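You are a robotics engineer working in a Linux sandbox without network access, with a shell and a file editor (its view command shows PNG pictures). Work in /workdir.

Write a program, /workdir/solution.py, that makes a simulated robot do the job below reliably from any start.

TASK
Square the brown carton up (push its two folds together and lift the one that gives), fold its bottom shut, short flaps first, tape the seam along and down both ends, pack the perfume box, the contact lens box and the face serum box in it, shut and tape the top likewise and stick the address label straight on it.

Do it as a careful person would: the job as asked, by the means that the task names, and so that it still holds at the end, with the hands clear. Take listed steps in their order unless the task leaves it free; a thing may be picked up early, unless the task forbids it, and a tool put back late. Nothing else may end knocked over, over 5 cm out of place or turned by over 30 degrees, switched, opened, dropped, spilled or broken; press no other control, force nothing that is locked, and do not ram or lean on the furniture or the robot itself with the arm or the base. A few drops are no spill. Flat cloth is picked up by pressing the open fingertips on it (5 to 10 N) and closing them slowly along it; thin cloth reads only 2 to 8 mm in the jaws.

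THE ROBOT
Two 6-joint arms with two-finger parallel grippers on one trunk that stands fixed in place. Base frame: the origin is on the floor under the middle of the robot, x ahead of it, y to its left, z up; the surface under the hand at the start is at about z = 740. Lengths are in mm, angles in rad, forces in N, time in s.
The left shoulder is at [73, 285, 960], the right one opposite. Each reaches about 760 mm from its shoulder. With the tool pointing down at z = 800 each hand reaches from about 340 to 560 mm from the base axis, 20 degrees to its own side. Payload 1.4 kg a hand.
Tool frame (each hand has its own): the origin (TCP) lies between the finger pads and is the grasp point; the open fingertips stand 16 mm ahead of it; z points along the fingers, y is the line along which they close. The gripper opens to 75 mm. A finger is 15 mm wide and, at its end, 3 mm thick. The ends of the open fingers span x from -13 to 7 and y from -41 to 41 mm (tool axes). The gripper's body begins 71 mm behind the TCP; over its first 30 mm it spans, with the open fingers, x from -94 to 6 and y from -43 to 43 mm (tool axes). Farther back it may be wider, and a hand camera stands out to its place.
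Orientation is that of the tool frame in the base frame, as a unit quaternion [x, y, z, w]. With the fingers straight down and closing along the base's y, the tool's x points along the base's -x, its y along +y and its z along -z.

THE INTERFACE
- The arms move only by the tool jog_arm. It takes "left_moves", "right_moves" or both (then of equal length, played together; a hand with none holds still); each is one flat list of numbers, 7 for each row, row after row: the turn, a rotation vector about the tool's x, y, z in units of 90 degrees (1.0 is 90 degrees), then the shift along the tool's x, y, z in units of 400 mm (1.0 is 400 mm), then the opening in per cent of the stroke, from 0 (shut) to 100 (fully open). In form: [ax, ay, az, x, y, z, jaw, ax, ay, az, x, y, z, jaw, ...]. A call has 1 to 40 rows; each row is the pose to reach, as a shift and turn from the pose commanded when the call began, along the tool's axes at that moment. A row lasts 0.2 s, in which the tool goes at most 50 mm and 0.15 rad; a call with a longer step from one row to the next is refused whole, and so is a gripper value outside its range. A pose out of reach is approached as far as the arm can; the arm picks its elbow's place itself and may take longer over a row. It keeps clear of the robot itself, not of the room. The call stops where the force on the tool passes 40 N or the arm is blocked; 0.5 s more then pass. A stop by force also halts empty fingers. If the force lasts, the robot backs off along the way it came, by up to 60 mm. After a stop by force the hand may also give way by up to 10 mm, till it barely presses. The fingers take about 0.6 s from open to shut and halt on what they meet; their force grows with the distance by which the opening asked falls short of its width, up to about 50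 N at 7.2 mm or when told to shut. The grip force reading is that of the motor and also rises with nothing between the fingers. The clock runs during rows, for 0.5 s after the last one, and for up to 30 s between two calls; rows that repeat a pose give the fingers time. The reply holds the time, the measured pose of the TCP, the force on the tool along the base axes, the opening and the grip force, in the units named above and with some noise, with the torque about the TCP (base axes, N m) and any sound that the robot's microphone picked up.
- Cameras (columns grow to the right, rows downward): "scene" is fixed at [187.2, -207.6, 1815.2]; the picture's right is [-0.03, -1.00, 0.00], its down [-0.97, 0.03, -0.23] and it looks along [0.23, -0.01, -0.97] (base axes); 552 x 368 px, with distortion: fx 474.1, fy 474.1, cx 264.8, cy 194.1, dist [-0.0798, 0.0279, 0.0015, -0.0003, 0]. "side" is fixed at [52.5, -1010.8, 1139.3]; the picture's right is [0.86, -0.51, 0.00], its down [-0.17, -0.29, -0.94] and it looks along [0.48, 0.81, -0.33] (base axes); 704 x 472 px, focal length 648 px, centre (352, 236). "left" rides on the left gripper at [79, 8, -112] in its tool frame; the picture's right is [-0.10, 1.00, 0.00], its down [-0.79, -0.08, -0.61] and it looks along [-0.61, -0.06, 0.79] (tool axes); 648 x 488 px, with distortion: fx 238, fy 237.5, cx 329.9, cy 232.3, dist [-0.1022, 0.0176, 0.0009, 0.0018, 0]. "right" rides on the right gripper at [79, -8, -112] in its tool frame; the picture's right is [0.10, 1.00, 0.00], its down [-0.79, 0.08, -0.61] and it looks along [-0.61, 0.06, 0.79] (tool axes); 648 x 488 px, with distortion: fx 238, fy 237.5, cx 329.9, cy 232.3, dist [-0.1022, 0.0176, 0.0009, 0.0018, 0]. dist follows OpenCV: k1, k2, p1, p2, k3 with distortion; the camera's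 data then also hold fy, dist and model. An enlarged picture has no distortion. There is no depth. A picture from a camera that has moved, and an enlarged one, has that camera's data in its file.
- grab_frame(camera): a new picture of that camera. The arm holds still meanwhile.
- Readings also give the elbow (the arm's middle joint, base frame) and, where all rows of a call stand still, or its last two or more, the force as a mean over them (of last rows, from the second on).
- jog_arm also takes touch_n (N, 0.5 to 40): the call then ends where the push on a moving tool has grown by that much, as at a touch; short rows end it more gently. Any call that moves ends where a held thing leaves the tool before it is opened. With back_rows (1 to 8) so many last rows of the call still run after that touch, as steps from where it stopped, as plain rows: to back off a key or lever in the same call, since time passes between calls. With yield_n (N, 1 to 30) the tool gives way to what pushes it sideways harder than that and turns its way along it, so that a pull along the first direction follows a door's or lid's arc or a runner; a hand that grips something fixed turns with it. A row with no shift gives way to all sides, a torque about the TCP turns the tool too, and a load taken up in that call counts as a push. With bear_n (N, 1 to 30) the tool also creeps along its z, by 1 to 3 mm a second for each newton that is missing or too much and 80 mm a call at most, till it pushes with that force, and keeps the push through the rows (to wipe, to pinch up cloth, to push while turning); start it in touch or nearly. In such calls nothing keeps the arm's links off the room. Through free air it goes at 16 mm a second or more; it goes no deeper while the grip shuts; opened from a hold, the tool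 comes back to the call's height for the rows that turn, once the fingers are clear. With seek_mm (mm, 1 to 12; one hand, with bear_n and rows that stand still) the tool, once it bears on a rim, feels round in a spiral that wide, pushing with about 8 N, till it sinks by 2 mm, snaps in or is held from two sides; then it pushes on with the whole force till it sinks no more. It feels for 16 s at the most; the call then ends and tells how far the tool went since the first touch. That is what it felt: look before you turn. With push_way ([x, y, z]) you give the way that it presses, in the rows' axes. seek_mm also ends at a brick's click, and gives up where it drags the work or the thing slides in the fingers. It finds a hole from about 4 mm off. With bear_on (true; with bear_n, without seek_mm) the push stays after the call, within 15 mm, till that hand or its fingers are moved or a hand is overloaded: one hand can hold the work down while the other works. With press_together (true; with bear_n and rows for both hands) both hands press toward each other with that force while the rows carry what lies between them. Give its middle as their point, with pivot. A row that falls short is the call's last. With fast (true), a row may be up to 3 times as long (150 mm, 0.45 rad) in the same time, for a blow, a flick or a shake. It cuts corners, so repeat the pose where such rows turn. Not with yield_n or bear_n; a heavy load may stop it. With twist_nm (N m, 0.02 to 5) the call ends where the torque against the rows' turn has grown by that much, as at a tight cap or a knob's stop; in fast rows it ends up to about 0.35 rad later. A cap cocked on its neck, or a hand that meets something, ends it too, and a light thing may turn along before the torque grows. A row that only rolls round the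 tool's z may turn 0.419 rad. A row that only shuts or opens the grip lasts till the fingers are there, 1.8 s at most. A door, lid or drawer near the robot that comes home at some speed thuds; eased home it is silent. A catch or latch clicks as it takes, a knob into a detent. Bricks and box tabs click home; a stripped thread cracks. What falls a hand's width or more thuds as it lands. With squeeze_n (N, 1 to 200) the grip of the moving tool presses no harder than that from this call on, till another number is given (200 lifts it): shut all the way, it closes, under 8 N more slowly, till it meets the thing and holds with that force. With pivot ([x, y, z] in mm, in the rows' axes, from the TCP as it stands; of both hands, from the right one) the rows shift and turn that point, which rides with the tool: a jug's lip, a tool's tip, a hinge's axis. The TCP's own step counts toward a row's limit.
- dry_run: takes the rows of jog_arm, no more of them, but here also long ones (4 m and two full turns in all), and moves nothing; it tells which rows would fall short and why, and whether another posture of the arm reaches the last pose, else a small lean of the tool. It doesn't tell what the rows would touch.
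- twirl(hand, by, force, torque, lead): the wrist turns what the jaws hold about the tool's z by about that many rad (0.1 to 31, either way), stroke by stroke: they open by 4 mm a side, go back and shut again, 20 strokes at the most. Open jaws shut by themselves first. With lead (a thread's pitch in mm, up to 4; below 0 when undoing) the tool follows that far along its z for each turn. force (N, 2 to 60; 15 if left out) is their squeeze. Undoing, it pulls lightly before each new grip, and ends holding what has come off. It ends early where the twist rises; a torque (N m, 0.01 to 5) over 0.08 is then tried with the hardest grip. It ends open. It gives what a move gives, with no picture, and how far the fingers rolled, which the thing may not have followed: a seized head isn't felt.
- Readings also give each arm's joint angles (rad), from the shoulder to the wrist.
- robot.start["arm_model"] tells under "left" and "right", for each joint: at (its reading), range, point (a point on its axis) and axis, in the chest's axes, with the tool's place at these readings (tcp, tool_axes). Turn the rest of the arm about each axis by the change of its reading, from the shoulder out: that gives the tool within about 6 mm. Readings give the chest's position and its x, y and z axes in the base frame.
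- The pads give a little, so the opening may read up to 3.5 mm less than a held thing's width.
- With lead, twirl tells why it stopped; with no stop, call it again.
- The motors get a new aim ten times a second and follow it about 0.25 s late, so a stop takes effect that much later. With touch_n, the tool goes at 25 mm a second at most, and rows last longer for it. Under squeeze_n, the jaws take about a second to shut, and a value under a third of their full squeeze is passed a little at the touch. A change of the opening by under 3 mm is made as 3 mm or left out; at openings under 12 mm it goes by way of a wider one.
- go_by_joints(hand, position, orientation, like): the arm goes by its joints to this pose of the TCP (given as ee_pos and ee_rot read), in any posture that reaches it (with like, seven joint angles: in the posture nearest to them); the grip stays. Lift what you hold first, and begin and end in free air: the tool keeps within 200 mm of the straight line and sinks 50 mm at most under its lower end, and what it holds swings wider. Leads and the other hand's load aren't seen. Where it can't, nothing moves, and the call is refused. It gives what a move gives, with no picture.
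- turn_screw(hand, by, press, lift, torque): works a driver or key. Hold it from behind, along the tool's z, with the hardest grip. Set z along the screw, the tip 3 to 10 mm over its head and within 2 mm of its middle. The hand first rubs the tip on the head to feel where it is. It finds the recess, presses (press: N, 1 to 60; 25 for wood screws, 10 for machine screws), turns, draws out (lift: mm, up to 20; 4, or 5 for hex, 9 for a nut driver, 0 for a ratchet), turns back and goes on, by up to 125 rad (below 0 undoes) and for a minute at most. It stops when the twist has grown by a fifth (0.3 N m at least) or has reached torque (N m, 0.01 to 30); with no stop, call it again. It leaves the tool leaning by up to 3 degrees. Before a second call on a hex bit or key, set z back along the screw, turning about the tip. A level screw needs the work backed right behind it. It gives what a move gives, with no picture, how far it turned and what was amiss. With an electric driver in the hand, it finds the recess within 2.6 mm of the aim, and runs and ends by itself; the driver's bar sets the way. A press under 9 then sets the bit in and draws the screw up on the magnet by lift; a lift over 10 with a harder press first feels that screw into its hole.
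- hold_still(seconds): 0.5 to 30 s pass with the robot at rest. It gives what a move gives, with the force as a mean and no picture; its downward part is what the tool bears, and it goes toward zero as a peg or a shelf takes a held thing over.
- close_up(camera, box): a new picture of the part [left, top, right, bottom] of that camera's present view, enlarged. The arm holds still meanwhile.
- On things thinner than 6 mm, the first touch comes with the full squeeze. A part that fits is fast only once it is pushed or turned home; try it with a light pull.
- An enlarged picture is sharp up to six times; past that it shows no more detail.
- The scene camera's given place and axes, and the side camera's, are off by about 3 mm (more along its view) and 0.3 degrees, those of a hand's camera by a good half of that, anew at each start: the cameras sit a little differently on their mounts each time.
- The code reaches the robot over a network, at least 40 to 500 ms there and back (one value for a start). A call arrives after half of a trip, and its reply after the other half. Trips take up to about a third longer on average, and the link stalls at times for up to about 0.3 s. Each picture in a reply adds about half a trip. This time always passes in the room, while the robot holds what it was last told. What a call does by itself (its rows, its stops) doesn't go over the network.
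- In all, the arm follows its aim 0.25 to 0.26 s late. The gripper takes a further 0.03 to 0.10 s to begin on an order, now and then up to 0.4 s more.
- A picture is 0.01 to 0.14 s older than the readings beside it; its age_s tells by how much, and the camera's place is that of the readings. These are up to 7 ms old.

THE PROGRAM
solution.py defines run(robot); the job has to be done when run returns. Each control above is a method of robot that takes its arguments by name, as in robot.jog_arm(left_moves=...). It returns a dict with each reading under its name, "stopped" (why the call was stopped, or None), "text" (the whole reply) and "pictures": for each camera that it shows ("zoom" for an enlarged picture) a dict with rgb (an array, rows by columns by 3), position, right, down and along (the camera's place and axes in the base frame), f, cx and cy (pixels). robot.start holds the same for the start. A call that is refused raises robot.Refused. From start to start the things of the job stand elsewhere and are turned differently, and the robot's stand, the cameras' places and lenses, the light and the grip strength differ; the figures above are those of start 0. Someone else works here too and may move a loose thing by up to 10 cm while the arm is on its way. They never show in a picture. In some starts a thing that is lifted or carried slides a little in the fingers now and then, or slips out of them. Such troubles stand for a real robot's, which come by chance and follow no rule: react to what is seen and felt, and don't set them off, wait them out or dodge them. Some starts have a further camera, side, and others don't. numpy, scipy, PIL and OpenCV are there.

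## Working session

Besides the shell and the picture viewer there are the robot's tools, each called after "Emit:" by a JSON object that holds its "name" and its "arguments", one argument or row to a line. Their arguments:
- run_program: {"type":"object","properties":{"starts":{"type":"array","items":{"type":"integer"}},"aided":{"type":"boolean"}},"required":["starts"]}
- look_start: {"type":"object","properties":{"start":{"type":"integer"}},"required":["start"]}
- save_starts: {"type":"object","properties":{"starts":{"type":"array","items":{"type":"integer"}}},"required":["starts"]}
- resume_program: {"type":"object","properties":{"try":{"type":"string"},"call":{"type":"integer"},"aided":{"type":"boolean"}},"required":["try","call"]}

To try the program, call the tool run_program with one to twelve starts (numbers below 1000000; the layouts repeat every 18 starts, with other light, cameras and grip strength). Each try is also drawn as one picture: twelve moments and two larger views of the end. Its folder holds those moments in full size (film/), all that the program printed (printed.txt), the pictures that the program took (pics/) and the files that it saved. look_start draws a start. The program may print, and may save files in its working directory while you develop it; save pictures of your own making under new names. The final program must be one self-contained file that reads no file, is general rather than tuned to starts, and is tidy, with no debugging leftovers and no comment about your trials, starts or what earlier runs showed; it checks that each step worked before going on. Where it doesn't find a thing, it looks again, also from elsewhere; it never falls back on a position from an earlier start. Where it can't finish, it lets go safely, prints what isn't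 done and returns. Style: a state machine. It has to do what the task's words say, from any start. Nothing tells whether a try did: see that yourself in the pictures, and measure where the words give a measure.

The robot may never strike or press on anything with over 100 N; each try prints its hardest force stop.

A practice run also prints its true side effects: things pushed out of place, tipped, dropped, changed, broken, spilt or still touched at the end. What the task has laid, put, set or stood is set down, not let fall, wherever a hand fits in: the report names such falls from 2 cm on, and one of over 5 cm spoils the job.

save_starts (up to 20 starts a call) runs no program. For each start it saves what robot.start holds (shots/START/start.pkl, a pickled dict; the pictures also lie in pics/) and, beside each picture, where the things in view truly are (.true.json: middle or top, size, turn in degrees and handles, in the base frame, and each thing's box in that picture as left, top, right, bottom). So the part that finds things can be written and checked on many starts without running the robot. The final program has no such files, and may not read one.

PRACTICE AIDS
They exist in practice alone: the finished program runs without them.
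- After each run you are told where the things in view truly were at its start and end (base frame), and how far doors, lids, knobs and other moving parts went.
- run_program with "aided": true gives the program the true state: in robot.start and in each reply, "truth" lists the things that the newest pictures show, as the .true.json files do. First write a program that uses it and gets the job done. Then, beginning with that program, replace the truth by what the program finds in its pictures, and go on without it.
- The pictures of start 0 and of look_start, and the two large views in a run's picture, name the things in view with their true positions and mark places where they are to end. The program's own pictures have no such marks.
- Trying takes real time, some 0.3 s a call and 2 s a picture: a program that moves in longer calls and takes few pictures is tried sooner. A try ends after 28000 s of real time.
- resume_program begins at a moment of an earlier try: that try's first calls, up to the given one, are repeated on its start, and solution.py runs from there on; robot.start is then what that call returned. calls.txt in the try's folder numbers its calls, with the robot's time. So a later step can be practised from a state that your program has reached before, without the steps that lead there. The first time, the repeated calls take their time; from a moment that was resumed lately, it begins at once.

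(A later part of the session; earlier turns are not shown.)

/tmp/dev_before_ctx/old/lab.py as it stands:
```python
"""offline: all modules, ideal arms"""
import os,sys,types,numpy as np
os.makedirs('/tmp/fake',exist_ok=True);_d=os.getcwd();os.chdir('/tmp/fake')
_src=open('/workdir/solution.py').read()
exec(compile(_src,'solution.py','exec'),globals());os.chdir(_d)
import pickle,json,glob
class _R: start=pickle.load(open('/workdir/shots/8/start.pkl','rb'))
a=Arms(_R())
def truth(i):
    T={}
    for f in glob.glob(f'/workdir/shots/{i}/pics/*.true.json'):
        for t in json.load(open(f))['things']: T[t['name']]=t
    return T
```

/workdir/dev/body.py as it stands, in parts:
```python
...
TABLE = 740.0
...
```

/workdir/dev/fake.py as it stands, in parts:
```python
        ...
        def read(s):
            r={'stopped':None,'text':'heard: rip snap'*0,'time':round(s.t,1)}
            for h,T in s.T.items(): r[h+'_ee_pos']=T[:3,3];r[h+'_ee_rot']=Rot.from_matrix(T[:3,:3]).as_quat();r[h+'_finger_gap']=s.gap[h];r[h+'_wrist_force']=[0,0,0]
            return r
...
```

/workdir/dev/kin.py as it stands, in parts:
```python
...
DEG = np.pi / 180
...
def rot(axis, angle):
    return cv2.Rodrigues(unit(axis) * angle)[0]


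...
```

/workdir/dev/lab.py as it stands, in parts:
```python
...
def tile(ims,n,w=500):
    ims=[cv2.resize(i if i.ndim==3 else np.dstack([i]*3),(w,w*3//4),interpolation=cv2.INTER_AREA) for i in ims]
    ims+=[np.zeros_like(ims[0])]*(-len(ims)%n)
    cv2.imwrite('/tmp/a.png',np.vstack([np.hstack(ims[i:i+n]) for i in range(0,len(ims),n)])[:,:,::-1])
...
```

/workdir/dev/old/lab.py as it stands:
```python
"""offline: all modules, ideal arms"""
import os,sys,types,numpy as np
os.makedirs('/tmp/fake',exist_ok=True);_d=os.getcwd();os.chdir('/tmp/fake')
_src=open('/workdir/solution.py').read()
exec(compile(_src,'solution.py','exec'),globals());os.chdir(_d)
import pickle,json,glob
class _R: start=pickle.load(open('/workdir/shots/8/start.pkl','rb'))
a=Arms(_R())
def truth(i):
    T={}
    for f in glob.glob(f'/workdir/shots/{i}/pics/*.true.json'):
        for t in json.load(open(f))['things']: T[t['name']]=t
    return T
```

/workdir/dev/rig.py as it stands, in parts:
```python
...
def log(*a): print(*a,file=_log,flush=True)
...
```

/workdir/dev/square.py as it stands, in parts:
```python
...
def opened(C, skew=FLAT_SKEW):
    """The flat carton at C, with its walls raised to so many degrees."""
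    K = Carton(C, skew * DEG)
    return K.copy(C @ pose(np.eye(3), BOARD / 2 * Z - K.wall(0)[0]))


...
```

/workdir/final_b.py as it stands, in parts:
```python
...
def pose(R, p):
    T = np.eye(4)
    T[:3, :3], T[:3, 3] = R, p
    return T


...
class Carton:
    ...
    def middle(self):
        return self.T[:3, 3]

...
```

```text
truly, parts that move: brown carton front bottom flap turns from 90 (shut) to 0 (open) degrees: 0 at the start, -23.3 to 90.3 on the way, 90 at the end; brown carton left bottom flap turns from 90 (shut) to 0 (open) degrees: 0 at the start, 0 to 142.3 on the way, 89.7 at the end; brown carton back bottom flap turns from 90 (shut) to 0 (open) degrees: 0 at the start, -30.8 to 90.3 on the way, 90 at the end; brown carton right bottom flap turns from 90 (shut) to 0 (open) degrees: -0 at the start, -0 to 144.8 on the way, 89.7 at the end; brown carton left wall turns from 90 (shut) to 0 (open) degrees: 2 at the start, 2 to 135 on the way, 88.8 at the end; brown carton back wall turns from 90 (shut) to 0 (open) degrees: 178 at the start, 45 to 178 on the way, 91.2 at the end; brown carton right wall turns from 90 (shut) to 0 (open) degrees: 2 at the start, 2 to 135 on the way, 88.8 at the end; brown carton left top flap turns from 90 (shut) to 0 (open) degrees: 0 at the start, -1.4 to 139.8 on the way, 89.9 at the end
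square: neither fold gave
pack: the boxes in the carton leave no room

start 8016: the program ran to its end; ended at 415 s after 199 calls; force stops 0; side effects: none; picture: runs/105_start8016/film.png
truly, at the start (base frame, mm): brown carton middle [343.0, -190.0, 742.0], turned -95.0 degrees; perfume box middle [325.0, 132.0, 758.0], turned -164.0 degrees; brown carton inside top [299.0, -186.0, 818.0], turned -95.0 degrees; contact lens box middle [422.0, 24.0, 753.0], turned 85.0 degrees; face serum box middle [423.0, 293.0, 757.0], turned -72.0 degrees; address label middle [528.0, 90.0, 815.0], turned -81.0 degrees; brown carton left bottom flap middle [261.0, -153.0, 748.0], turned to 0.0 degrees (shut 90.0, open 0.0); brown carton left wall middle [346.0, -160.0, 748.0], turned to 2.0 degrees (shut 90.0, open 0.0); brown carton front bottom flap middle [255.0, -182.0, 742.0], turned to 0.0 degrees (shut 90.0, open 0.0); brown carton left top flap middle [430.0, -168.0, 748.0], turned to 0.0 degrees (shut 90.0, open 0.0); brown carton front top flap middle [432.0, -198.0, 742.0], turned to 0.0 degrees (shut 90.0, open 0.0); brown carton back bottom flap middle [241.0, -332.0, 751.0], turned to 0.0 degrees (shut 90.0, open 0.0); brown carton back wall middle [330.0, -340.0, 751.0], turned to 178.0 degrees (shut 90.0, open 0.0); brown carton right bottom flap middle [242.0, -362.0, 744.0], turned to -0.0 degrees (shut 90.0, open 0.0); brown carton right wall middle [327.0, -370.0, 744.0], turned to 2.0 degrees (shut 90.0, open 0.0); brown carton back top flap middle [418.0, -348.0, 751.0], turned to 0.0 degrees (shut 90.0, open 0.0)
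truly, at the end (base frame, mm): brown carton middle [364.0, -73.0, 742.0], turned -100.0 degrees; perfume box middle [325.0, 132.0, 758.0], turned -164.0 degrees; brown carton inside top [320.0, -65.0, 818.0], turned -100.0 degrees; contact lens box middle [335.0, 216.0, 753.0], turned -179.0 degrees; face serum box middle [423.0, 293.0, 757.0], turned -72.0 degrees; address label middle [528.0, 90.0, 815.0], turned -81.0 degrees; red tape gun middle [434.0, -571.0, 769.0], turned 21.0 degrees; brown carton right bottom flap middle [250.0, -227.0, 778.0], turned to -0.0 degrees (shut 90.0, open 0.0); brown carton right wall middle [334.0, -242.0, 778.0], turned to 28.4 degrees (shut 90.0, open 0.0)
truly, parts that move: brown carton left bottom flap turns from 90 (shut) to 0 (open) degrees: 0 at the start, 0 to 0 on the way, 0 at the end; brown carton left wall turns from 90 (shut) to 0 (open) degrees: 2 at the start, 2 to 97.7 on the way, 28.4 at the end; brown carton front bottom flap turns from 90 (shut) to 0 (open) degrees: 0 at the start, 0 to 0 on the way, 0 at the end; brown carton left top flap turns from 90 (shut) to 0 (open) degrees: 0 at the start, 0 to 0 on the way, 0 at the end; brown carton front top flap turns from 90 (shut) to 0 (open) degrees: 0 at the start, 0 to 0.1 on the way, 0.1 at the end; brown carton back bottom flap turns from 90 (shut) to 0 (open) degrees: 0 at the start, 0 to 0 on the way, 0 at the end; brown carton back wall turns from 90 (shut) to 0 (open) degrees: 178 at the start, 82.3 to 178 on the way, 151.6 at the end; brown carton right bottom flap turns from 90 (shut) to 0 (open) degrees: -0 at the start, -0 to -0 on the way, -0 at the end
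stand_up: no room to take the carton by a flap
stand_up: no room to take the carton by a flap
stand_up: no room to take the carton by a flap
stand_up: no room to take the carton by a flap
stand_up: no room to take the carton by a flap
stand_up: no room to take the carton by a flap
stand_up: I didn't manage to stand the carton up

start 8020: the program ran to its end; ended at 1629 s after 980 calls; force stops 0; side effects: none; picture: runs/105_start8020/film.png
truly, at the start (base frame, mm): brown carton middle [390.0, -74.0, 742.0], turned -124.0 degrees; perfume box middle [240.0, 118.0, 758.0], turned 168.0 degrees; brown carton inside top [353.0, -49.0, 818.0], turned -124.0 degrees; contact lens box middle [336.0, 159.0, 753.0], turned -84.0 degrees; face serum box middle [448.0, 312.0, 757.0], turned 167.0 degrees; address label middle [482.0, 176.0, 815.0], turned -94.0 degrees; brown carton front bottom flap middle [316.0, -24.0, 742.0], turned to 0.0 degrees (shut 90.0, open 0.0); brown carton left bottom flap middle [336.0, -1.0, 748.0], turned to 0.0 degrees (shut 90.0, open 0.0); brown carton left wall middle [407.0, -49.0, 748.0], turned to 2.0 degrees (shut 90.0, open 0.0); brown carton back bottom flap middle [232.0, -147.0, 751.0], turned to 0.0 degrees (shut 90.0, open 0.0); brown carton back wall middle [305.0, -198.0, 751.0], turned to 178.0 degrees (shut 90.0, open 0.0); brown carton right wall middle [288.0, -223.0, 744.0], turned to 2.0 degrees (shut 90.0, open 0.0); brown carton front top flap middle [463.0, -124.0, 742.0], turned to 0.0 degrees (shut 90.0, open 0.0); brown carton left top flap middle [477.0, -97.0, 748.0], turned to 0.0 degrees (shut 90.0, open 0.0); brown carton back top flap middle [378.0, -248.0, 751.0], turned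 to 0.0 degrees (shut 90.0, open 0.0); brown carton right top flap middle [358.0, -270.0, 744.0], turned to -0.0 degrees (shut 90.0, open 0.0)
truly, at the end (base frame, mm): brown carton middle [421.0, -123.0, 792.0], turned -50.0 degrees; brown carton inside top [362.0, -172.0, 748.0], turned -50.0 degrees; contact lens box middle [323.0, -207.0, 760.0], turned -49.0 degrees; face serum box middle [414.0, -145.0, 764.0], turned -49.0 degrees; address label middle [341.0, -197.0, 845.0], turned -140.0 degrees; red tape gun middle [375.0, -429.0, 769.0], turned 0.0 degrees; brown carton back wall middle [304.0, -223.0, 792.0], turned to 90.8 degrees (shut 90.0, open 0.0)
truly, parts that move: brown carton front bottom flap turns from 90 (shut) to 0 (open) degrees: 0 at the start, -25.4 to 90.3 on the way, 90 at the end; brown carton left bottom flap turns from 90 (shut) to 0 (open) degrees: 0 at the start, 0 to 140.1 on the way, 89.7 at the end; brown carton left wall turns from 90 (shut) to 0 (open) degrees: 2 at the start, 2 to 134.1 on the way, 89.2 at the end; brown carton back bottom flap turns from 90 (shut) to 0 (open) degrees: 0 at the start, -15.2 to 90.3 on the way, 90 at the end; brown carton back wall turns from 90 (shut) to 0 (open) degrees: 178 at the start, 45.9 to 178 on the way, 90.8 at the end; brown carton right wall turns from 90 (shut) to 0 (open) degrees: 2 at the start, 2 to 134.1 on the way, 89.2 at the end; brown carton front top flap turns from 90 (shut) to 0 (open) degrees: 0 at the start, -25.2 to 90.3 on the way, 90.2 at the end; brown carton left top flap turns from 90 (shut) to 0 (open) degrees: 0 at the start, -0.2 to 141.1 on the way, 89.9 at the end

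start 8022: the program ran to its end; ended at 1676 s after 1053 calls; force stops 0; side effects: none; picture: runs/105_start8022/film.png
truly, at the start (base frame, mm): brown carton middle [500.0, -165.0, 742.0], turned -90.0 degrees; perfume box middle [496.0, 4.0, 758.0], turned 176.0 degrees; brown carton inside top [455.0, -165.0, 818.0], turned -90.0 degrees; contact lens box middle [351.0, 127.0, 753.0], turned -99.0 degrees; face serum box middle [523.0, 157.0, 757.0], turned -99.0 degrees; address label middle [598.0, 50.0, 815.0], turned -90.0 degrees; brown carton front bottom flap middle [411.0, -165.0, 742.0], turned to 0.0 degrees (shut 90.0, open 0.0); brown carton back bottom flap middle [411.0, -315.0, 751.0], turned to 0.0 degrees (shut 90.0, open 0.0); brown carton left bottom flap middle [415.0, -135.0, 748.0], turned to 0.0 degrees (shut 90.0, open 0.0); brown carton right bottom flap middle [415.0, -345.0, 744.0], turned to -0.0 degrees (shut 90.0, open 0.0); brown carton back wall middle [500.0, -315.0, 751.0], turned to 178.0 degrees (shut 90.0, open 0.0); brown carton left wall middle [500.0, -135.0, 748.0], turned to 2.0 degrees (shut 90.0, open 0.0); brown carton right wall middle [500.0, -345.0, 744.0], turned to 2.0 degrees (shut 90.0, open 0.0); brown carton left top flap middle [585.0, -135.0, 748.0], turned to 0.0 degrees (shut 90.0, open 0.0); brown carton front top flap middle [589.0, -165.0, 742.0], turned to 0.0 degrees (shut 90.0, open 0.0); brown carton back top flap middle [589.0, -315.0, 751.0], turned to 0.0 degrees (shut 90.0, open 0.0)
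truly, at the end (base frame, mm): brown carton middle [464.0, -97.0, 792.0], turned -54.0 degrees; perfume box middle [412.0, -140.0, 765.0], turned -54.0 degrees; brown carton inside top [402.0, -142.0, 748.0], turned -54.0 degrees; contact lens box middle [361.0, -176.0, 760.0], turned -54.0 degrees; face serum box middle [455.0, -117.0, 764.0], turned -54.0 degrees; address label middle [375.0, -167.0, 845.0], turned -143.0 degrees; red tape gun middle [525.0, -577.0, 769.0], turned 11.0 degrees
truly, parts that move: brown carton front bottom flap turns from 90 (shut) to 0 (open) degrees: 0 at the start, -25.6 to 90.3 on the way, 90 at the end; brown carton back bottom flap turns from 90 (shut) to 0 (open) degrees: 0 at the start, -21.4 to 90.3 on the way, 90 at the end; brown carton left bottom flap turns from 90 (shut) to 0 (open) degrees: 0 at the start, 0 to 138.3 on the way, 89.7 at the end; brown carton right bottom flap turns from 90 (shut) to 0 (open) degrees: -0 at the start, -0 to 145.4 on the way, 89.7 at the end; brown carton back wall turns from 90 (shut) to 0 (open) degrees: 178 at the start, 45 to 178 on the way, 90.5 at the end; brown carton left wall turns from 90 (shut) to 0 (open) degrees: 2 at the start, 2 to 135 on the way, 89.5 at the end; brown carton right wall turns from 90 (shut) to 0 (open) degrees: 2 at the start, 2 to 135 on the way, 89.5 at the end; brown carton left top flap turns from 90 (shut) to 0 (open) degrees: 0 at the start, 0 to 139.2 on the way, 90 at the end
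clear_table: stopped in row 5 (left hand): the held thing left the tool
pack: stopped in row 7 (left hand): the held thing left the tool
pack: the perfume box isn't where it was
tape: the tape gun has slid in the fingers

start 8026: the program ran to its end; ended at 1482 s after 908 calls; force stops 0; side effects: none; picture: runs/105_start8026/film.png
truly, at the start (base frame, mm): brown carton middle [394.0, -113.0, 742.0], turned -83.0 degrees; perfume box middle [370.0, 85.0, 758.0], turned 8.0 degrees; brown carton inside top [350.0, -119.0, 818.0], turned -83.0 degrees; contact lens box middle [348.0, 194.0, 753.0], turned -10.0 degrees; face serum box middle [486.0, 309.0, 757.0], turned -114.0 degrees; address label middle [542.0, 134.0, 815.0], turned -70.0 degrees; brown carton left bottom flap middle [306.0, -94.0, 748.0], turned to 0.0 degrees (shut 90.0, open 0.0); brown carton front bottom flap middle [306.0, -124.0, 742.0], turned to 0.0 degrees (shut 90.0, open 0.0); brown carton left wall middle [390.0, -83.0, 748.0], turned to 2.0 degrees (shut 90.0, open 0.0); brown carton left top flap middle [475.0, -73.0, 748.0], turned to 0.0 degrees (shut 90.0, open 0.0); brown carton back bottom flap middle [324.0, -273.0, 751.0], turned to 0.0 degrees (shut 90.0, open 0.0); brown carton front top flap middle [482.0, -102.0, 742.0], turned to 0.0 degrees (shut 90.0, open 0.0); brown carton back wall middle [412.0, -262.0, 751.0], turned to 178.0 degrees (shut 90.0, open 0.0); brown carton right bottom flap middle [332.0, -302.0, 744.0], turned to -0.0 degrees (shut 90.0, open 0.0); brown carton right wall middle [416.0, -292.0, 744.0], turned to 2.0 degrees (shut 90.0, open 0.0); label feeder middle [573.0, 145.0, 777.0], turned -70.0 degrees
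truly, at the end (base frame, mm): brown carton middle [422.0, -123.0, 792.0], turned -53.0 degrees; perfume box middle [373.0, -171.0, 765.0], turned 129.0 degrees; brown carton inside top [361.0, -170.0, 748.0], turned -53.0 degrees; contact lens box middle [324.0, -208.0, 760.0], turned 128.0 degrees; face serum box middle [411.0, -140.0, 764.0], turned 128.0 degrees; address label middle [330.0, -192.0, 845.0], turned -143.0 degrees; red tape gun middle [463.0, -453.0, 769.0], turned 30.0 degrees; brown carton back wall middle [302.0, -219.0, 792.0], turned to 91.2 degrees (shut 90.0, open 0.0)
truly, parts that move: brown carton left bottom flap turns from 90 (shut) to 0 (open) degrees: 0 at the start, 0 to 142.8 on the way, 89.7 at the end; brown carton front bottom flap turns from 90 (shut) to 0 (open) degrees: 0 at the start, -26.7 to 90.3 on the way, 90 at the end; brown carton left wall turns from 90 (shut) to 0 (open) degrees: 2 at the start, 2 to 135 on the way, 88.8 at the end; brown carton left top flap turns from 90 (shut) to 0 (open) degrees: 0 at the start, 0 to 142.3 on the way, 89.9 at the end; brown carton back bottom flap turns from 90 (shut) to 0 (open) degrees: 0 at the start, -13.1 to 90.3 on the way, 90 at the end; brown carton front top flap turns from 90 (shut) to 0 (open) degrees: 0 at the start, -18 to 90.3 on the way, 90.2 at the end; brown carton back wall turns from 90 (shut) to 0 (open) degrees: 178 at the start, 45 to 178 on the way, 91.2 at the end; brown carton right bottom flap turns from 90 (shut) to 0 (open) degrees: -0 at the start, -0 to 145.4 on the way, 89.7 at the end

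start 8027: the program ran to its end; ended at 1879 s after 1017 calls; force stops 0; side effects: none; picture: runs/105_start8027/film.png
truly, at the start (base frame, mm): brown carton middle [449.0, -274.0, 742.0], turned -55.0 degrees; perfume box middle [331.0, -109.0, 758.0], turned 164.0 degrees; brown carton inside top [413.0, -299.0, 818.0], turned -55.0 degrees; contact lens box middle [344.0, 150.0, 753.0], turned 179.0 degrees; face serum box middle [427.0, -46.0, 757.0], turned 95.0 degrees; address label middle [533.0, -17.0, 815.0], turned -108.0 degrees; brown carton left bottom flap middle [362.0, -298.0, 748.0], turned to 0.0 degrees (shut 90.0, open 0.0); brown carton front bottom flap middle [376.0, -325.0, 742.0], turned to 0.1 degrees (shut 90.0, open 0.0); brown carton left wall middle [432.0, -249.0, 748.0], turned to 2.0 degrees (shut 90.0, open 0.0); brown carton back bottom flap middle [462.0, -448.0, 751.0], turned to 0.0 degrees (shut 90.0, open 0.0); brown carton left top flap middle [502.0, -201.0, 748.0], turned to 0.0 degrees (shut 90.0, open 0.0); brown carton front top flap middle [522.0, -223.0, 742.0], turned to 0.0 degrees (shut 90.0, open 0.0); brown carton right bottom flap middle [482.0, -470.0, 744.0], turned to -0.0 degrees (shut 90.0, open 0.0); brown carton back wall middle [535.0, -397.0, 751.0], turned to 178.0 degrees (shut 90.0, open 0.0); brown carton right wall middle [552.0, -422.0, 744.0], turned to 2.0 degrees (shut 90.0, open 0.0); brown carton back top flap middle [608.0, -346.0, 751.0], turned to -0.1 degrees (shut 90.0, open 0.0)
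truly, at the end (base frame, mm): brown carton middle [485.0, -89.0, 792.0], turned -48.0 degrees; perfume box middle [435.0, -137.0, 765.0], turned 132.0 degrees; brown carton inside top [428.0, -140.0, 748.0], turned -48.0 degrees; contact lens box middle [392.0, -179.0, 760.0], turned -48.0 degrees; face serum box middle [475.0, -107.0, 764.0], turned -48.0 degrees; address label middle [398.0, -164.0, 845.0], turned -138.0 degrees; red tape gun middle [475.0, -698.0, 769.0], turned 12.0 degrees; folded pyjama top middle [420.0, 847.0, 771.0], turned -89.0 degrees; folded pyjama top middle [411.0, 850.0, 750.0], turned -91.0 degrees
truly, parts that move: brown carton left bottom flap turns from 90 (shut) to 0 (open) degrees: 0 at the start, 0 to 140.1 on the way, 89.7 at the end; brown carton front bottom flap turns from 90 (shut) to 0 (open) degrees: 0.1 at the start, -23.9 to 90.3 on the way, 90 at the end; brown carton left wall turns from 90 (shut) to 0 (open) degrees: 2 at the start, 2 to 135 on the way, 89.3 at the end; brown carton back bottom flap turns from 90 (shut) to 0 (open) degrees: 0 at the start, -31.9 to 90.3 on the way, 90 at the end; brown carton left top flap turns from 90 (shut) to 0 (open) degrees: 0 at the start, -0.1 to 142.6 on the way, 90 at the end; brown carton front top flap turns from 90 (shut) to 0 (open) degrees: 0 at the start, -25.2 to 90.3 on the way, 90.2 at the end; brown carton right bottom flap turns from 90 (shut) to 0 (open) degrees: -0 at the start, -0 to 146 on the way, 89.7 at the end; brown carton back wall turns from 90 (shut) to 0 (open) degrees: 178 at the start, 45 to 178 on the way, 90.7 at the end
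pack: the perfume box isn't where it was
```

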